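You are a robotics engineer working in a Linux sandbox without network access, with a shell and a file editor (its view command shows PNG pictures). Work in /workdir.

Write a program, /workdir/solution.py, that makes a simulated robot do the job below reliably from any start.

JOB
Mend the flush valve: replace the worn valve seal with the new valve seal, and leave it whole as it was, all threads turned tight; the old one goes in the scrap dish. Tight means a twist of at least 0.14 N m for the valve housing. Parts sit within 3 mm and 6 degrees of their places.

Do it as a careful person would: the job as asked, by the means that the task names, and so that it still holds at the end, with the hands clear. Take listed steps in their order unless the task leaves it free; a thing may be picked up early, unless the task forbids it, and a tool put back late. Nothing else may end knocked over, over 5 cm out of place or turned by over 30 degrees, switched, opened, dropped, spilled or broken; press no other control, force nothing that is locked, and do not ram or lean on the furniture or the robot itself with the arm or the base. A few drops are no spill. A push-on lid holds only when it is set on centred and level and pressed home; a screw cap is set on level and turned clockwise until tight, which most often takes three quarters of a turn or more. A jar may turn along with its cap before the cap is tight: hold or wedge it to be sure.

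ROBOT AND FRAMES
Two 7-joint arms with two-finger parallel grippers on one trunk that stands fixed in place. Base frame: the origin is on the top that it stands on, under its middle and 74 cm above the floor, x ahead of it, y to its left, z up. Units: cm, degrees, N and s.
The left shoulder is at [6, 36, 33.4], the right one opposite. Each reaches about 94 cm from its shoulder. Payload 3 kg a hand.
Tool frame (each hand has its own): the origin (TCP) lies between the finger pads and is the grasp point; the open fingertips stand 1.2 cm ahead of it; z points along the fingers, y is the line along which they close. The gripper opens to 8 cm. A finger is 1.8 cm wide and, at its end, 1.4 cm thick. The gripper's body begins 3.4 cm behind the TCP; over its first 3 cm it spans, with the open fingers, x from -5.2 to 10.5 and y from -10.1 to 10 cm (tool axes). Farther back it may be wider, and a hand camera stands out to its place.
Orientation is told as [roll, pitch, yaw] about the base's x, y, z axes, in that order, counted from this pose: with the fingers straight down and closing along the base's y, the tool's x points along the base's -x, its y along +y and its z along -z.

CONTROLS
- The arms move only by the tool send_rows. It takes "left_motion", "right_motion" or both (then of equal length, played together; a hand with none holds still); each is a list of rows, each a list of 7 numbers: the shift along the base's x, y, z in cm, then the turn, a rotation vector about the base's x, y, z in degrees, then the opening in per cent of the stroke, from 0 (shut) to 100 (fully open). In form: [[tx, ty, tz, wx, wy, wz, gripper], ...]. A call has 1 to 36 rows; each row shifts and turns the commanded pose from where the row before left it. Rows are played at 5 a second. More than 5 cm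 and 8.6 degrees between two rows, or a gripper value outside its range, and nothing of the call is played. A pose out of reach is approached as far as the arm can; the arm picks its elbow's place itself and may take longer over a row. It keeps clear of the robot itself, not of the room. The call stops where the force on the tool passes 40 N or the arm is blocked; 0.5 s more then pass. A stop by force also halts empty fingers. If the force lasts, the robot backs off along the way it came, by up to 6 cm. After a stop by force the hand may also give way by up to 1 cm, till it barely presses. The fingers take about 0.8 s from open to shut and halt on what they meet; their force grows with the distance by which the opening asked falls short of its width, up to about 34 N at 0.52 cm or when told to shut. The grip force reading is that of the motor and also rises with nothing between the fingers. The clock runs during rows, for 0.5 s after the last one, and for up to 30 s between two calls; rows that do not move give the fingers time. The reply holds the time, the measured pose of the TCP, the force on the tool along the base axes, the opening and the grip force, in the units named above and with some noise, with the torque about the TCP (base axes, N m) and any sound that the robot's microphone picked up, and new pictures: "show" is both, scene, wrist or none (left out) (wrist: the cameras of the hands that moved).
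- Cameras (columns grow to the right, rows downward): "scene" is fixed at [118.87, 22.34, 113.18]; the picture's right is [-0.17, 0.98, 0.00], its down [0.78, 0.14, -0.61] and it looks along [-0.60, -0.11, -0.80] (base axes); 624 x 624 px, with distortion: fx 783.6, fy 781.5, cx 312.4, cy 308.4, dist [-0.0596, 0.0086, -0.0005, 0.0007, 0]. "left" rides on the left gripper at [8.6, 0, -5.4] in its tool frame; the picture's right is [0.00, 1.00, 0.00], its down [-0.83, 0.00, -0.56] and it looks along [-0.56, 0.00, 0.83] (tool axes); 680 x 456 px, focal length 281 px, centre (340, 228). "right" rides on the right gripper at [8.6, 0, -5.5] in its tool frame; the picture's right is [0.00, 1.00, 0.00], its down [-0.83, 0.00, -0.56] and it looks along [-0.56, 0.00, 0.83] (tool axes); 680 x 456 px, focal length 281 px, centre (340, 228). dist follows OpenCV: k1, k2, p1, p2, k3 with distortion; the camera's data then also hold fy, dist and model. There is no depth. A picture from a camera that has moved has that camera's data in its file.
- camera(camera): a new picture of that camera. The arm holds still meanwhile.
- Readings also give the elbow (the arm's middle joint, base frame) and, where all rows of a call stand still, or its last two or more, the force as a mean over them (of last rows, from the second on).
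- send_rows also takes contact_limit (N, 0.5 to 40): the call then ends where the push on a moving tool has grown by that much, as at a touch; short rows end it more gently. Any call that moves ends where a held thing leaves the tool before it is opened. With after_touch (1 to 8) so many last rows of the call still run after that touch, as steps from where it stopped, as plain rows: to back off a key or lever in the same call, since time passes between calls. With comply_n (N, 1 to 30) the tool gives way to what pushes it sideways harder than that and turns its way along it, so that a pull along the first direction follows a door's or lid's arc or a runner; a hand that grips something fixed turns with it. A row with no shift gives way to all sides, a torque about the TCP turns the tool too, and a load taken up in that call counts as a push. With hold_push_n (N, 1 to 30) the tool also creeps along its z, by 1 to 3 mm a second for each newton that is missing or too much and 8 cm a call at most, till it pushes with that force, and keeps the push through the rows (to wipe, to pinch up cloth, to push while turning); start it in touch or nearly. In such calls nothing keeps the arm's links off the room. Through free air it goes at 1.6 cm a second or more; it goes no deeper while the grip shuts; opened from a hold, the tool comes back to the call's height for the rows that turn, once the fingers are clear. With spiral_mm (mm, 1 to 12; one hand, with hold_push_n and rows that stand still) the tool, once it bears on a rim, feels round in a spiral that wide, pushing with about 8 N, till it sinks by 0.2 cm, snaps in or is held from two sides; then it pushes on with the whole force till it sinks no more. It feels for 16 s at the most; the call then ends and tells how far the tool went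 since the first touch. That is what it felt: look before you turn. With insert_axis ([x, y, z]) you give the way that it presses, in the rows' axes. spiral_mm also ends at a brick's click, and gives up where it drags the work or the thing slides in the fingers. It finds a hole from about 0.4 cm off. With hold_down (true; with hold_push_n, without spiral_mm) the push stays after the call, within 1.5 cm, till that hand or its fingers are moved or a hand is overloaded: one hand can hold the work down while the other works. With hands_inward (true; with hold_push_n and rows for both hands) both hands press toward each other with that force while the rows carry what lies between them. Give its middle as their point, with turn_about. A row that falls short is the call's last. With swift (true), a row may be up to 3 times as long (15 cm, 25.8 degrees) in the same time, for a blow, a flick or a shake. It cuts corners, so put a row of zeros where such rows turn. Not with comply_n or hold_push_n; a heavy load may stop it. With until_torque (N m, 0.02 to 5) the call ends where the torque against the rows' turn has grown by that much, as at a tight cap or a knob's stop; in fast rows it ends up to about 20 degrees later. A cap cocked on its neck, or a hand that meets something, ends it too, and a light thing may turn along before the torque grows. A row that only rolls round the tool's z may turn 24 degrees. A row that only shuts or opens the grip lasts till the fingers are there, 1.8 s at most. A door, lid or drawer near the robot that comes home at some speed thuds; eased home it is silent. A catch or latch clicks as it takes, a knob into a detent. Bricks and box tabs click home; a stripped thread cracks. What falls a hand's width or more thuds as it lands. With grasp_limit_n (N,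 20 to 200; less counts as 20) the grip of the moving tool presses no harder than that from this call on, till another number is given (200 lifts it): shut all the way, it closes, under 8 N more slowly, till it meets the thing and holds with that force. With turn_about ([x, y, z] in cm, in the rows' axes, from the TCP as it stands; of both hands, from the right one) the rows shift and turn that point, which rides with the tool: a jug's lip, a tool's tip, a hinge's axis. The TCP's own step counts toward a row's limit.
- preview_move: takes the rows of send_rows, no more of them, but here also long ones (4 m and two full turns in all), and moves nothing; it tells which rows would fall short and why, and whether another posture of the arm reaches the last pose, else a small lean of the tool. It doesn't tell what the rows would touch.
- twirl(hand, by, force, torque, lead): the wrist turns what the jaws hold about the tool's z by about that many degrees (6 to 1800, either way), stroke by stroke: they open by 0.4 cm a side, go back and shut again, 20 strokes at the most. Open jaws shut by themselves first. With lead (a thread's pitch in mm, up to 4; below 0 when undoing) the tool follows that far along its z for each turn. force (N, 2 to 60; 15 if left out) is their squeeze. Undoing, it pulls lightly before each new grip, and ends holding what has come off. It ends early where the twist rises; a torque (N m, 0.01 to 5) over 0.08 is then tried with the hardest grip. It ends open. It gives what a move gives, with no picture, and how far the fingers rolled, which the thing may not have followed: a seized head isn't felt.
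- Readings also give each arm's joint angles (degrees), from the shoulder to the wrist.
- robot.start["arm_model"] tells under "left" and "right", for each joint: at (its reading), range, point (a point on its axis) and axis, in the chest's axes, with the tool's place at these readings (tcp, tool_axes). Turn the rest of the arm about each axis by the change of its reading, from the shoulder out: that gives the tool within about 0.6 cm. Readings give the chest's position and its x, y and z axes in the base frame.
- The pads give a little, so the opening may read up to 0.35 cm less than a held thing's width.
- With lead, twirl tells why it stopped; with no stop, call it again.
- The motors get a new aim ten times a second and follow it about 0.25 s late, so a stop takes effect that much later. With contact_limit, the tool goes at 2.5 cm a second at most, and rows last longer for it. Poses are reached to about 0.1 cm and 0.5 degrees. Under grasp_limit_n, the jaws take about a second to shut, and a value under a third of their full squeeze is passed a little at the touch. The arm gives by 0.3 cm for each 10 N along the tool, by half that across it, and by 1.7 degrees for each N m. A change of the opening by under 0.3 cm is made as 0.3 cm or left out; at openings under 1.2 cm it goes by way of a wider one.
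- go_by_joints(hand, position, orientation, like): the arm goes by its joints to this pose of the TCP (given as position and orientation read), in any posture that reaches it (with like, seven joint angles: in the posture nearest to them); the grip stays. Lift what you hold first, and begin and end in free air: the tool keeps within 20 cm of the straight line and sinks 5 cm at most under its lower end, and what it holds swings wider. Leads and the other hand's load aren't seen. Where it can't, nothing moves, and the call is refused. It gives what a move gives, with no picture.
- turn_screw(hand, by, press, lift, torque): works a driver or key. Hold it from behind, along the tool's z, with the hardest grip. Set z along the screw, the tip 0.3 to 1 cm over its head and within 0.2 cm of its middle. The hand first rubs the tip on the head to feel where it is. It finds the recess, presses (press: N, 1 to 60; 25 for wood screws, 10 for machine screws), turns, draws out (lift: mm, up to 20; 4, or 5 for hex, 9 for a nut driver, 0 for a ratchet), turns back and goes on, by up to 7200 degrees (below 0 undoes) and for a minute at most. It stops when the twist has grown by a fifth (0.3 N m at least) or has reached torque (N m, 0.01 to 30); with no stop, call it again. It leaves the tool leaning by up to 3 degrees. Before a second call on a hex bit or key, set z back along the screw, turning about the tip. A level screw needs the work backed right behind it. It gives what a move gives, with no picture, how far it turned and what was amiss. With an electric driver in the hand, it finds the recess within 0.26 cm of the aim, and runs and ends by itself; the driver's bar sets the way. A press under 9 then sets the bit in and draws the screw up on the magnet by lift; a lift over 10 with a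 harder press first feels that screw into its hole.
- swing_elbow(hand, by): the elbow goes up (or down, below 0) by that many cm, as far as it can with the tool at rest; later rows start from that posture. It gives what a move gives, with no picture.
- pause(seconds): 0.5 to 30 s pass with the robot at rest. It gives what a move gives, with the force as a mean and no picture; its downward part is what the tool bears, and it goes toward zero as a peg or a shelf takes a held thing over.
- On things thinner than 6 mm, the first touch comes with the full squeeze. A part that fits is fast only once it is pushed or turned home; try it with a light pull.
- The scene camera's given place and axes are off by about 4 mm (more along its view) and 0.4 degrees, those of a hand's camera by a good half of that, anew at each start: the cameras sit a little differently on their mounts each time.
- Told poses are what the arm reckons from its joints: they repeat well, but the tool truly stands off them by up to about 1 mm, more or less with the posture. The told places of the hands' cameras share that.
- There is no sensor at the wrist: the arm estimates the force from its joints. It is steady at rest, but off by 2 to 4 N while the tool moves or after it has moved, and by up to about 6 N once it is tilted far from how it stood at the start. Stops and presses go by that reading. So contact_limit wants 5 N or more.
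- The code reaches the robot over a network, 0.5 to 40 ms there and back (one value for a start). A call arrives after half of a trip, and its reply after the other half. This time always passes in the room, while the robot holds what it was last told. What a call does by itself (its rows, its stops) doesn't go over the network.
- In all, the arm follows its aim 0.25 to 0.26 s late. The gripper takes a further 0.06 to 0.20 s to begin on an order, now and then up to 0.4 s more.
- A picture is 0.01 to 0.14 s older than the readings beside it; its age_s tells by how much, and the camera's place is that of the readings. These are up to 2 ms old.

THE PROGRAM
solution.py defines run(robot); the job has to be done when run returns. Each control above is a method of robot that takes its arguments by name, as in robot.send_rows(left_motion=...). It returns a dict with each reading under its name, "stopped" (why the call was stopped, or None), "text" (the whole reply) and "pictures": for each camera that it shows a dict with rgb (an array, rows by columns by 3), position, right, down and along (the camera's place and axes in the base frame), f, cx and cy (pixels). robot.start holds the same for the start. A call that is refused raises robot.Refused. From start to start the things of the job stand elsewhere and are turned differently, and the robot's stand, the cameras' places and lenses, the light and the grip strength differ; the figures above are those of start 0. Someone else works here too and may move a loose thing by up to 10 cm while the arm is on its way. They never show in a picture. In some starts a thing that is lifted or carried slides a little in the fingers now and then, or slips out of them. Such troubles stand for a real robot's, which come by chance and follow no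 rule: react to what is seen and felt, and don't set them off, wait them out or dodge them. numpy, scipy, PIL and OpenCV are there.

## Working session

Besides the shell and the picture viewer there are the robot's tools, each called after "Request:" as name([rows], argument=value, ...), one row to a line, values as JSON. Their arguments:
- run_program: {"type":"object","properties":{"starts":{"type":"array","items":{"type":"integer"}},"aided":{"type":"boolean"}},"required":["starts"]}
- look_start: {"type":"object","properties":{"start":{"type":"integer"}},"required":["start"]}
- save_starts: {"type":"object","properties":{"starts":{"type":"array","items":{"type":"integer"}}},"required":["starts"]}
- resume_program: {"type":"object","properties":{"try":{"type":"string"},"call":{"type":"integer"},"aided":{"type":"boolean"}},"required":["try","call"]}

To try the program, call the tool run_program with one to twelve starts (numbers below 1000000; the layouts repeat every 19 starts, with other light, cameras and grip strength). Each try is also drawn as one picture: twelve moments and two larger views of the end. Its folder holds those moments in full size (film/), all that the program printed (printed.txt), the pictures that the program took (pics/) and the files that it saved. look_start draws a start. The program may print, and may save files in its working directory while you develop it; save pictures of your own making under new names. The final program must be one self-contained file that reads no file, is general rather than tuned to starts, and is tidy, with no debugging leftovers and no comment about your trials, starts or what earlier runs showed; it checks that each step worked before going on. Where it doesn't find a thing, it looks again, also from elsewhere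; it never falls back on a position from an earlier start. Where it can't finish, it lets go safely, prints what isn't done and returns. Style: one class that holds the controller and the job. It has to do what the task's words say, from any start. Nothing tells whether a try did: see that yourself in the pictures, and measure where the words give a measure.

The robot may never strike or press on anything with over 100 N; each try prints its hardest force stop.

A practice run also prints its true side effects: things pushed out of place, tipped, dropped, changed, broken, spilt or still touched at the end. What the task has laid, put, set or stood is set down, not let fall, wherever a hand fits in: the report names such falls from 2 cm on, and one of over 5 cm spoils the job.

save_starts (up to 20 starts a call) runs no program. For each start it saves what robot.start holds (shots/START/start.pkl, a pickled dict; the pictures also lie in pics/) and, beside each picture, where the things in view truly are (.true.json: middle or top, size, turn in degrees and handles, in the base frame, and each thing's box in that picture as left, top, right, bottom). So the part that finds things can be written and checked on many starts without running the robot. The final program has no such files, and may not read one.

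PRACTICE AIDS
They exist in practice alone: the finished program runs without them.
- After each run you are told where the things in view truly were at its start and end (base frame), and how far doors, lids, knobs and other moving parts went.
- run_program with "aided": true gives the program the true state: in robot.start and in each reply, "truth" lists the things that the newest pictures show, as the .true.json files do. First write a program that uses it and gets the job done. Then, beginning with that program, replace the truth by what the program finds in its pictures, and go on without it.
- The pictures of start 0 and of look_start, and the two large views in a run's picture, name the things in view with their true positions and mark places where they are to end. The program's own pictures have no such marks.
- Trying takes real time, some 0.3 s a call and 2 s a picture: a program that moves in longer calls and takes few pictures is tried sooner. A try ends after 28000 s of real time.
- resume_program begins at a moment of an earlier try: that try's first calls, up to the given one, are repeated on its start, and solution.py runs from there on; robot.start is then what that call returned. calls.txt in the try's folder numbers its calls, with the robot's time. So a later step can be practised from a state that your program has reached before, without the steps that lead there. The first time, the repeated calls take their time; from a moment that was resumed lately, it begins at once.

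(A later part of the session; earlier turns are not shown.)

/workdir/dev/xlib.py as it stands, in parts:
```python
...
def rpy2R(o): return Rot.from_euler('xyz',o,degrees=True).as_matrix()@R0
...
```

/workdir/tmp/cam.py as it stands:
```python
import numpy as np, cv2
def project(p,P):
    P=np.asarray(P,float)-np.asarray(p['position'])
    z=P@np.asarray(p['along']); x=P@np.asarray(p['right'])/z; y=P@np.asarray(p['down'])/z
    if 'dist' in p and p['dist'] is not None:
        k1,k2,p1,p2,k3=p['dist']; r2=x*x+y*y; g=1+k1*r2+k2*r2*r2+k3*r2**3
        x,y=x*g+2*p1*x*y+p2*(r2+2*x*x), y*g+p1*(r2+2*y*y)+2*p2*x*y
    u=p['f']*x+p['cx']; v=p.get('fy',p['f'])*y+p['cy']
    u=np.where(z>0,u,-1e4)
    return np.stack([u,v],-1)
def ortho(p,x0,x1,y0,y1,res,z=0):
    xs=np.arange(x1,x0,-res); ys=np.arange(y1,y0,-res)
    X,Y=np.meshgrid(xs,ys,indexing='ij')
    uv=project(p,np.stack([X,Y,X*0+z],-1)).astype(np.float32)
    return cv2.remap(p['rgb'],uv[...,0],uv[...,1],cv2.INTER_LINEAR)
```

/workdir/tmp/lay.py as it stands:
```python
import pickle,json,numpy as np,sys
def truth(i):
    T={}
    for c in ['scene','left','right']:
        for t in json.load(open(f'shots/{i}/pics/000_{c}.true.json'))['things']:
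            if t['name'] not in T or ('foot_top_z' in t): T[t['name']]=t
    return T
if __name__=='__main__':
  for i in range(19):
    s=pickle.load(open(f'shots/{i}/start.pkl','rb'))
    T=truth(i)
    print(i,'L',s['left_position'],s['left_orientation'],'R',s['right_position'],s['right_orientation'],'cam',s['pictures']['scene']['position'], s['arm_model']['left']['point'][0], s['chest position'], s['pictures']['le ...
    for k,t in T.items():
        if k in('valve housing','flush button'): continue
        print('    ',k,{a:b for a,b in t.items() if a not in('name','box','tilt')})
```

View /workdir/tmp/m.png

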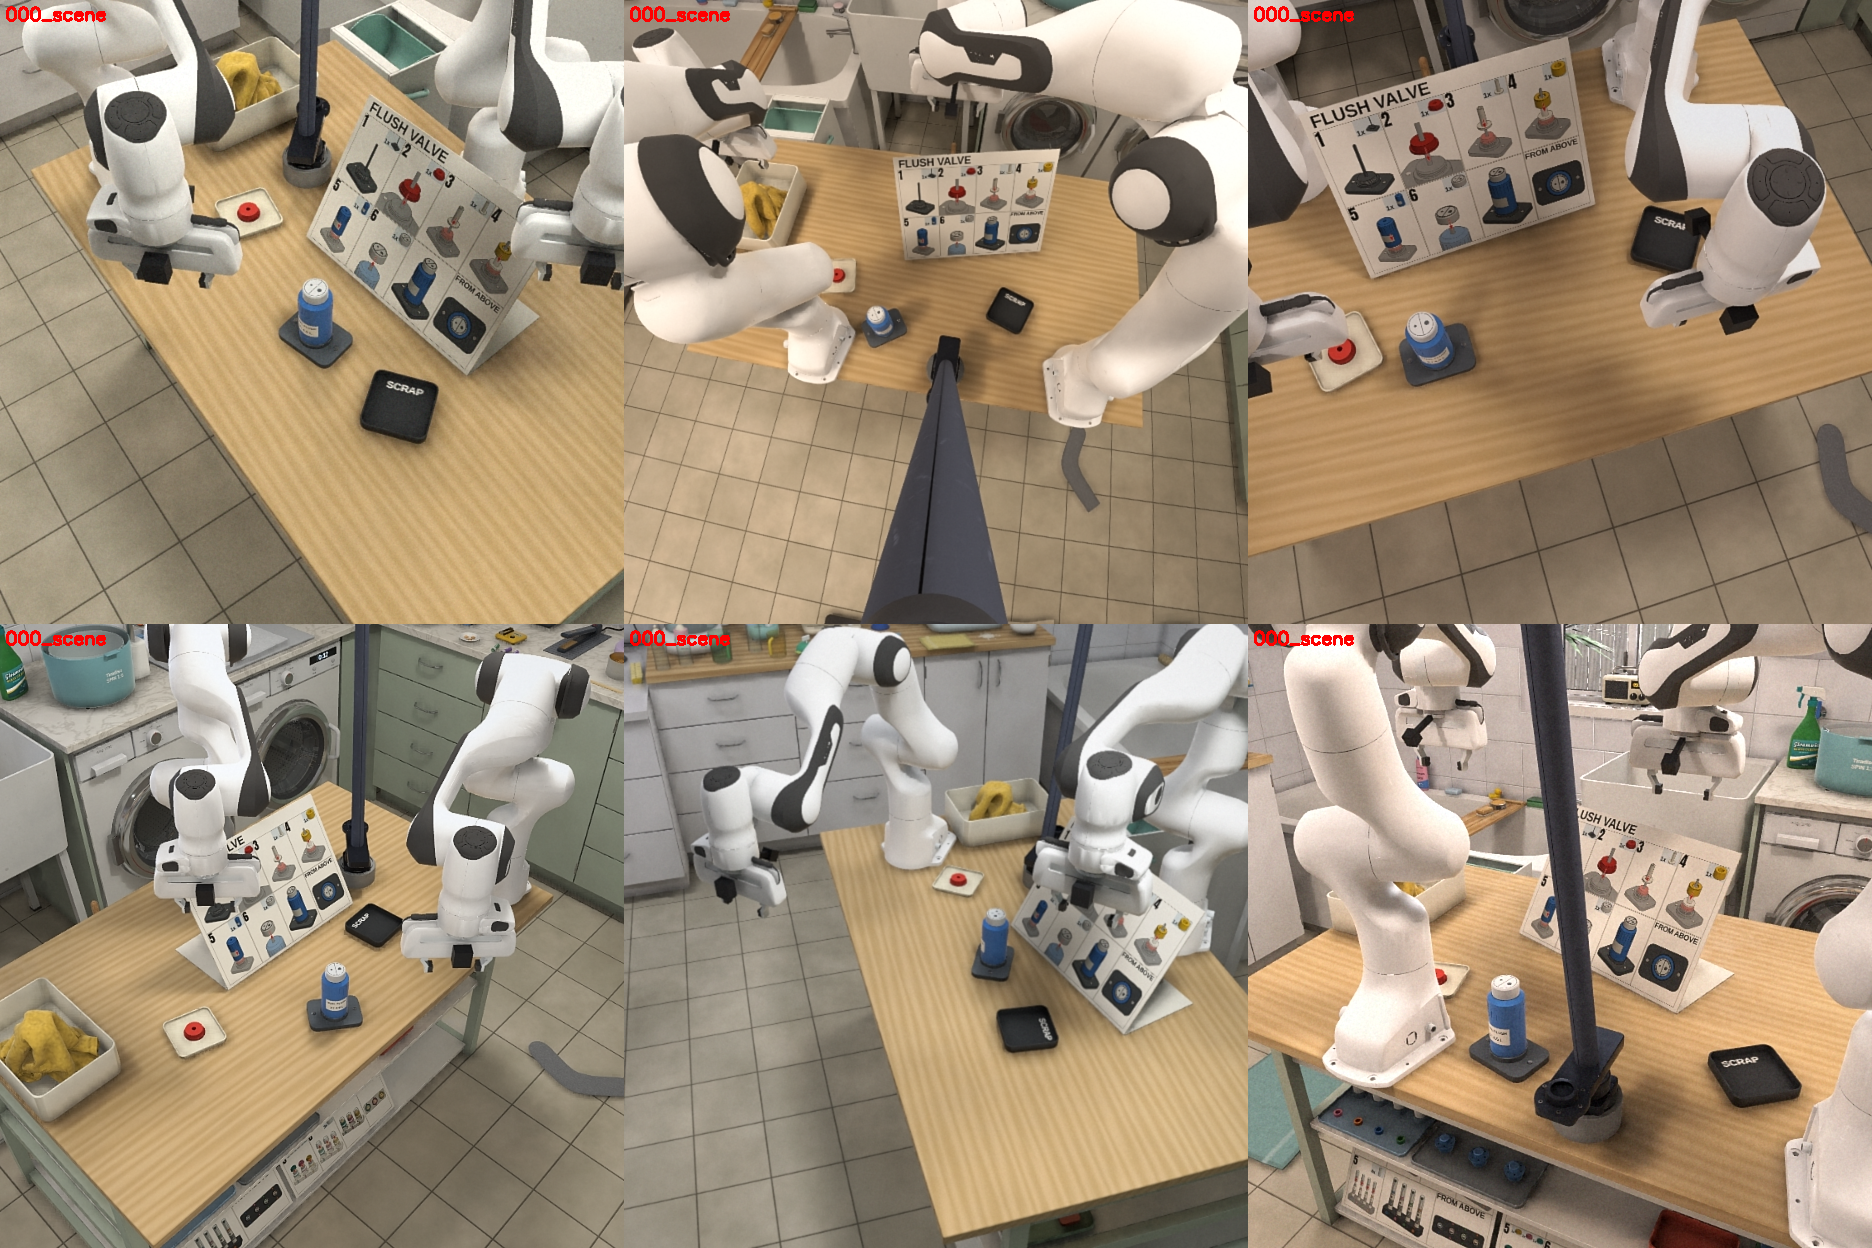

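```bash
cd /workdir; python - <<'EOF'
import sys; sys.path.insert(0,'tmp')
from lay import truth
import pickle,numpy as np
for i in range(19):
    s=pickle.load(open(f'shots/{i}/start.pkl','rb')); T=truth(i)
    g=lambda n:(T[n].get('centre') or T[n].get('top'))[:2]+[T[n].get('yaw')] if n in T else None
    print(i,'L',np.round(s['left_position']),'R',np.round(s['right_position']),'V',g('valve base'),T['valve base']['size'],'S',g('new valve seal'),'D',g('scrap dish'),'Lf',g('valve leaflet'),[ (k,g(k)) for k in T if k.split()[-1] not in('base','seal','dish','leaflet','housing','button','tray')], s['chest position'],s['arm_model']['left']['point'][0],s['arm_model']['right']['point'][0])
s=pickle.load(open('shots/0/start.pkl','rb'))
for k,v in s['arm_model']['right'].items(): print(k,v)
print(s['text'])
EOF
```

```text
0 L [50. 45. 35.] R [54. -9. 29.] V [41.4, 8.8, 59.0] [11.6, 8.4, 13.8] S [14.2, -9.2, 34.0] D [53.3, 24.7, 82.0] Lf [24.3, 25.3, 50.0] [] [0.01, 0.0, 33.38] [6.0, 36.0, 0.0] [6.0, -36.0, 0.0]
1 L [56. 37. 27.] R [ 63. -21.  33.] V [34.0, -1.1, 23.0] [11.6, 8.4, 13.8] S [20.2, -15.6, 16.0] D [59.7, 22.8, 59.0] Lf [25.1, 22.1, 32.0] [] [-0.01, -0.0, 33.42] [6.0, 36.0, 0.0] [6.0, -36.0, 0.0]
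2 L [38. 55. 29.] R [55.  7. 34.] V [9.1, 18.9, -55.0] [11.6, 8.4, 13.8] S [22.7, 36.3, -78.0] D [19.9, -15.8, 70.0] Lf [45.5, -0.9, -76.0] [('yellow t-shirt', [40.9, 65.0, None]), ('small washing basket', [41.0, 65.0, -180.0])] [-0.01, 0.0, 33.4] [6.0, 36.0, 0.0] [6.0, -36.0, 0.0]
3 L [45. 32. 34.] R [ 63. -10.  27.] V [43.0, 8.7, 98.0] [11.6, 8.4, 13.8] S [17.7, -12.9, 45.0] D [58.3, 24.4, 70.0] Lf [24.6, 24.5, 31.0] [] [0.0, 0.0, 33.38] [6.0, 36.0, 0.0] [6.0, -36.0, 0.0]
4 L [47. 27. 35.] R [ 60. -22.  25.] V [40.2, -4.9, 25.0] [11.6, 8.4, 13.8] S [16.6, -14.4, 43.0] D [65.1, 27.0, 57.0] Lf [29.0, 26.2, 47.0] [] [0.01, -0.0, 33.41] [6.0, 36.0, 0.0] [6.0, -36.0, 0.0]
5 L [45. 53. 36.] R [48.  3. 35.] V [6.8, 16.5, -104.0] [11.6, 8.4, 13.8] S [19.9, 40.4, -77.0] D [17.9, -19.9, 127.0] Lf [45.5, 12.2, -110.0] [('yellow t-shirt', [40.9, 64.9, None]), ('small washing basket', [41.0, 65.0, 180.0])] [0.01, -0.0, 33.39] [6.0, 36.0, 0.0] [6.0, -36.0, 0.0]
6 L [51. 26. 30.] R [ 54. -23.  26.] V [42.7, -4.4, 73.0] [11.6, 8.4, 13.8] S [16.9, -14.5, 31.0] D [65.3, 27.8, 44.0] Lf [32.5, 30.0, 59.0] [] [0.01, -0.0, 33.4] [6.0, 36.0, 0.0] [6.0, -36.0, 0.0]
7 L [62. 20. 25.] R [ 57. -32.  33.] V [49.1, -17.4, 92.0] [11.6, 8.4, 13.8] S [44.1, -32.6, 105.0] D [39.8, 26.0, 55.0] Lf None [] [0.0, 0.0, 33.41] [6.0, 36.0, 0.0] [6.0, -36.0, 0.0]
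8 L [52. 44. 29.] R [ 62. -10.  25.] V [53.0, 8.9, 95.0] [11.6, 8.4, 13.8] S [23.6, -14.9, 40.0] D [62.5, 26.8, 57.0] Lf [25.0, 19.5, 32.0] [] [-0.0, -0.0, 33.39] [6.0, 36.0, 0.0] [6.0, -36.0, 0.0]
9 L [53. 28. 35.] R [ 69. -36.  24.] V [35.6, 3.6, 17.0] [11.6, 8.4, 13.8] S [11.2, -18.6, 8.0] D [51.7, 19.3, 38.0] Lf [23.7, 24.0, 59.0] [] [-0.01, -0.01, 33.4] [6.0, 36.0, 0.0] [6.0, -36.0, 0.0]
10 L [46. 32. 30.] R [53. -5. 29.] V [40.9, 5.9, 38.0] [11.6, 8.4, 13.8] S [13.7, -9.4, 8.0] D [56.1, 25.9, 65.0] Lf [32.0, 32.0, 41.0] [] [0.01, -0.0, 33.4] [6.0, 36.0, 0.0] [6.0, -36.0, 0.0]
11 L [61. 16. 33.] R [ 63. -31.  29.] V [52.6, -14.5, 105.0] [11.6, 8.4, 13.8] S [45.1, -35.7, 99.0] D [43.6, 16.0, 71.0] Lf None [] [0.0, -0.01, 33.41] [6.0, 36.0, 0.0] [6.0, -36.0, 0.0]
12 L [44. 35. 33.] R [54. -0. 28.] V [38.9, 10.3, 6.0] [11.6, 8.4, 13.8] S [18.7, -14.6, 71.0] D [60.2, 26.5, 67.0] Lf [23.2, 24.0, 43.0] [] [-0.01, -0.0, 33.38] [6.0, 36.0, 0.0] [6.0, -36.0, 0.0]
13 L [48. 32. 27.] R [ 69. -36.  27.] V [44.1, 1.4, 61.0] [11.6, 8.4, 13.8] S [11.4, -17.5, 13.0] D [54.5, 16.8, 65.0] Lf [22.8, 19.1, 60.0] [] [-0.01, 0.01, 33.41] [6.0, 36.0, 0.0] [6.0, -36.0, 0.0]
14 L [61. 13. 28.] R [ 46. -32.  30.] V [48.3, -7.7, 98.0] [11.6, 8.4, 13.8] S [53.0, -37.9, 119.0] D [20.4, 3.2, -41.0] Lf [19.1, -23.1, 135.0] [] [-0.01, 0.0, 33.4] [6.0, 36.0, 0.0] [6.0, -36.0, 0.0]
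15 L [32. 42. 34.] R [56. -1. 34.] V [21.4, 17.5, -158.0] [11.6, 8.4, 13.8] S [20.4, 42.4, -123.0] D [18.2, -19.7, 88.0] Lf [45.8, 14.4, -72.0] [('yellow t-shirt', [40.9, 64.9, None]), ('small washing basket', [41.0, 65.0, 180.0])] [-0.0, -0.01, 33.4] [6.0, 36.0, 0.0] [6.0, -36.0, 0.0]
16 L [51. 16. 36.] R [ 56. -35.  32.] V [49.8, -15.3, 46.0] [11.6, 8.4, 13.8] S [39.6, -35.1, 62.0] D [46.8, 24.8, 75.0] Lf [22.7, 5.3, 97.0] [] [-0.0, 0.02, 33.38] [6.0, 36.0, 0.0] [6.0, -36.0, 0.0]
17 L [58. 35. 27.] R [ 53. -14.  32.] V [53.2, 8.0, 98.0] [11.6, 8.4, 13.8] S [25.0, -13.0, 33.0] D [62.8, 29.4, 33.0] Lf [24.7, 20.6, 30.0] [] [0.01, 0.01, 33.41] [6.0, 36.0, 0.0] [6.0, -36.0, 0.0]
18 L [56. 36. 35.] R [ 59. -11.  25.] V [27.8, 3.9, 78.0] [11.6, 8.4, 13.8] S [14.5, -10.7, 52.0] D [54.7, 27.0, 59.0] Lf [22.9, 25.2, 47.0] [] [-0.0, 0.01, 33.41] [6.0, 36.0, 0.0] [6.0, -36.0, 0.0]
at [24.13, 2.85, 5.12, 121.54, -0.31, 55.63, 29.43]
range [[-164.0, 164.0], [-99.0, 99.0], [-164.0, 164.0], [6.0, 174.0], [-164.0, 164.0], [-33.0, 179.0], [-209.0, 119.0]]
point [[6.0, -36.0, 0.0], [6.0, -36.0, 0.0], [7.43, -35.36, 31.56], [14.62, -31.33, 31.16], [46.31, -13.51, 16.28], [46.31, -13.51, 16.28], [53.97, -9.19, 5.58]]
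axis [[0.0, 0.0, 1.0], [-0.4089, 0.9126, 0.0], [0.0454, 0.0203, 0.9988], [-0.4885, 0.8725, 0.0044], [0.7189, 0.4054, -0.5646], [-0.4913, 0.871, -0.0001], [0.0, -0.0001, -1.0]]
slides [False, False, False, False, False, False, False]
tcp [53.97, -9.19, -4.42]
tool_axes [[-1.0, 0.0001, 0.0], [0.0001, 1.0, -0.0001], [0.0, -0.0001, -1.0]]
clock: 0.0
left_position: [49.66, 45.37, 34.51]
left_orientation: [0.0, 0.0, 0.1]
left_force: [0.0, 0.0, 0.0]
left_ft_torque: [0.0, 0.0, 0.0]
left_gripper_width: 7.99
left_grasp_force: 0.1
left_joint angles: [-13.1, -18.0, 1.0, 136.1, 0.3, 61.9, -12.3]
left_elbow: [4.21, 35.39, 66.01]
right_position: [53.97, -9.18, 28.98]
right_orientation: [0.0, 0.0, 0.0]
right_force: [0.0, 0.0, 0.0]
right_ft_torque: [0.0, 0.0, 0.0]
right_gripper_width: 7.99
right_grasp_force: 0.1
right_joint angles: [24.1, 2.8, 5.1, 121.5, -0.3, 55.6, 29.4]
right_elbow: [14.6, -31.28, 64.6]
chest position: [0.01, 0.0, 33.38]
chest axes: [[1.0, 0.0002, 0.0], [-0.0002, 1.0, 0.0], [0.0, 0.0, 1.0]]
```

```bash
cd /workdir; python - <<'EOF'
import cv2,numpy as np,pickle
ims=[]
for i,c in [(0,'left'),(3,'right'),(7,'left'),(12,'right')]:
    s=pickle.load(open(f'shots/{i}/start.pkl','rb')); p=s['pictures'][c]
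    im=p['rgb'][:,:,::-1]
    a=np.hstack([im[295:410,160:260],im[295:410,435:535]])
    a=(255*(a/255.)**.6).astype(np.uint8)
    ims.append(cv2.resize(a,None,fx=4.5,fy=4.5,interpolation=cv2.INTER_CUBIC))
cv2.imwrite('tmp/m.png',np.vstack([np.hstack(ims[:2]),np.hstack(ims[2:])]))
import sys; sys.path.insert(0,'dev')
from xlib import rpy2R
for i in range(19):
    s=pickle.load(open(f'shots/{i}/start.pkl','rb'))
    o=[]
    for c in('left','right'):
        p=s['pictures'][c]; R=rpy2R(s[c+'_orientation'])
        o+= [np.round(R.T@(np.array(p['position'])-s[c+'_position']),2),np.round(R.T@p['along'],3),np.round(R.T@p['right'],3),p['f'],p['cx'],p['cy'],p.get('dist')]
    print(i,*o)
EOF
```

```text
0 [ 8.56  0.09 -5.37] [-0.563 -0.001  0.826] [0.001 1.    0.002] 281.3 340.0 228.0 None [ 8.5  -0.04 -5.49] [-0.563 -0.001  0.827] [0.002 1.    0.003] 281.3 340.0 228.0 None
1 [ 8.51  0.01 -5.36] [-0.561  0.001  0.827] [ 0.001  1.    -0.001] 281.3 340.0 228.0 None [ 8.62 -0.05 -5.48] [-0.561  0.     0.828] [0.001 1.    0.   ] 281.3 340.0 228.0 None
2 [ 8.55 -0.05 -5.37] [-0.563 -0.     0.827] [0. 1. 0.] 281.3 340.0 228.0 None [ 8.61  0.04 -5.43] [-0.563  0.001  0.827] [ 0.001  1.    -0.001] 281.3 340.0 228.0 None
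3 [ 8.63 -0.05 -5.37] [-0.563  0.     0.826] [0.001 1.    0.   ] 281.3 340.0 228.0 None [ 8.54  0.06 -5.48] [-0.562  0.     0.827] [0.001 1.    0.   ] 281.3 340.0 228.0 None
4 [ 8.52 -0.02 -5.38] [-0.563  0.002  0.827] [ 0.001  1.    -0.001] 281.3 340.0 228.0 None [ 8.62  0.   -5.46] [-0.562  0.001  0.827] [ 0.001  1.    -0.   ] 281.3 340.0 228.0 None
5 [ 8.6  -0.03 -5.39] [-0.562  0.001  0.827] [ 0.     1.    -0.001] 281.3 340.0 228.0 None [ 8.55  0.02 -5.48] [-0.562  0.001  0.827] [ 0.001  1.    -0.   ] 281.3 340.0 228.0 None
6 [ 8.59  0.03 -5.4 ] [-0.563 -0.002  0.827] [-0.001  1.     0.002] 281.3 340.0 228.0 None [ 8.54 -0.   -5.46] [-0.563 -0.001  0.827] [-0.     1.     0.001] 281.3 340.0 228.0 None
7 [ 8.63 -0.01 -5.41] [-0.562 -0.001  0.827] [-0.     1.     0.001] 281.3 340.0 228.0 None [ 8.52  0.02 -5.45] [-0.562 -0.002  0.827] [-0.001  1.     0.002] 281.3 340.0 228.0 None
8 [ 8.52  0.02 -5.38] [-0.562 -0.     0.827] [0.001 1.    0.   ] 281.3 340.0 228.0 None [ 8.57 -0.05 -5.47] [-0.563 -0.     0.827] [0.001 1.    0.001] 281.3 340.0 228.0 None
9 [ 8.5   0.03 -5.37] [-0.561  0.     0.828] [-0.001  1.    -0.001] 281.3 340.0 228.0 None [ 8.59 -0.08 -5.41] [-0.562  0.001  0.827] [ 0.     1.    -0.001] 281.3 340.0 228.0 None
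10 [ 8.57 -0.03 -5.41] [-0.563 -0.     0.826] [-0.002  1.    -0.002] 281.3 340.0 228.0 None [ 8.57  0.03 -5.46] [-0.563  0.     0.826] [-0.001  1.    -0.001] 281.3 340.0 228.0 None
11 [ 8.48 -0.03 -5.38] [-0.562  0.001  0.827] [-0.     1.    -0.001] 281.3 340.0 228.0 None [ 8.63  0.   -5.49] [-0.562  0.     0.827] [-0.001  1.    -0.001] 281.3 340.0 228.0 None
12 [ 8.54 -0.08 -5.39] [-0.563  0.002  0.827] [-0.001  1.    -0.002] 281.3 340.0 228.0 None [ 8.63  0.03 -5.45] [-0.562  0.001  0.827] [-0.     1.    -0.002] 281.3 340.0 228.0 None
13 [ 8.53 -0.06 -5.37] [-0.562 -0.001  0.827] [-0.001  1.     0.   ] 281.3 340.0 228.0 None [ 8.59  0.03 -5.48] [-0.562 -0.001  0.827] [-0.     1.     0.001] 281.3 340.0 228.0 None
14 [ 8.54  0.09 -5.36] [-0.562 -0.     0.827] [-0.001  1.     0.   ] 281.3 340.0 228.0 None [ 8.56 -0.04 -5.48] [-0.563 -0.001  0.826] [-0.001  1.     0.   ] 281.3 340.0 228.0 None
15 [ 8.63 -0.01 -5.4 ] [-0.562  0.     0.827] [ 0.  1. -0.] 281.3 340.0 228.0 None [ 8.56  0.01 -5.46] [-0.562 -0.     0.827] [0.001 1.    0.001] 281.3 340.0 228.0 None
16 [ 8.56 -0.04 -5.42] [-0.562  0.001  0.827] [ 0.     1.    -0.001] 281.3 340.0 228.0 None [ 8.6   0.04 -5.48] [-0.562  0.001  0.827] [ 0.001  1.    -0.001] 281.3 340.0 228.0 None
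17 [ 8.49  0.02 -5.39] [-0.563 -0.002  0.827] [-0.001  1.     0.001] 281.3 340.0 228.0 None [ 8.59  0.   -5.48] [-0.562 -0.001  0.827] [-0.001  1.     0.001] 281.3 340.0 228.0 None
18 [ 8.53 -0.05 -5.4 ] [-0.562 -0.     0.827] [-0.001  1.    -0.   ] 281.3 340.0 228.0 None [ 8.63  0.01 -5.47] [-0.562 -0.     0.827] [-0.001  1.    -0.   ] 281.3 340.0 228.0 None
```

View /workdir/tmp/m.png

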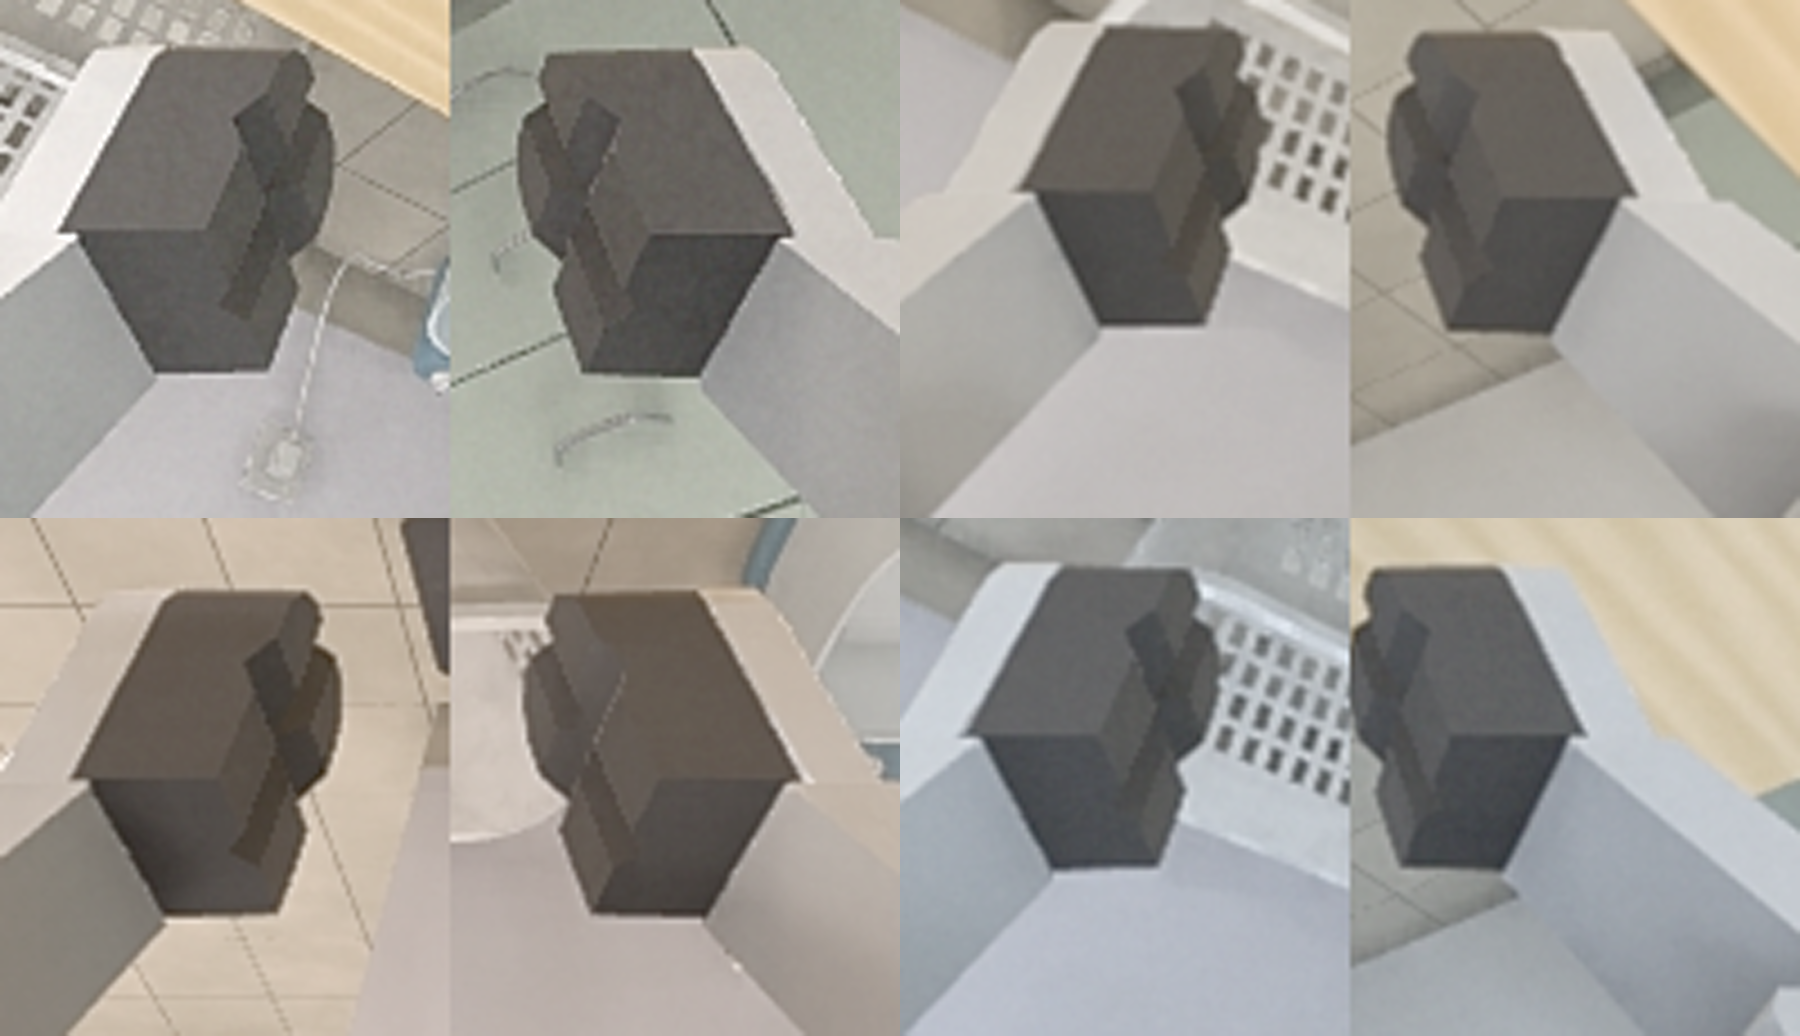

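```bash
cd /workdir; python - <<'EOF'
import cv2,numpy as np,pickle,sys
sys.path[:0]=['tmp','dev']
from cam import project
from lay import truth
ims=[]
for i in (0,14,5,2,9,3):
    s=pickle.load(open(f'shots/{i}/start.pkl','rb')); p=s['pictures']['scene']; im=p['rgb'][:,:,::-1].copy()
    a=np.linspace(0,6.3,40)
    def post(x,y,r,z0,z1,c):
        for z in np.linspace(z0,z1,5):
            uv=project(p,np.c_[x+r*np.cos(a),y+r*np.sin(a),a*0+z]); cv2.polylines(im,[uv.astype(np.int32)],False,c,1)
    post(0,0,7,0,12,(0,0,255)); post(-2,0,3.5,12,70,(0,255,0))
    for y in(36,-36): post(6,y,8,0,40,(255,0,0)); post(1,y,11,0,1,(255,0,255))
    ims.append(im)
cv2.imwrite('tmp/m.png',np.vstack([np.hstack(ims[:3]),np.hstack(ims[3:])]))
EOF
```

```text
(no output)
```

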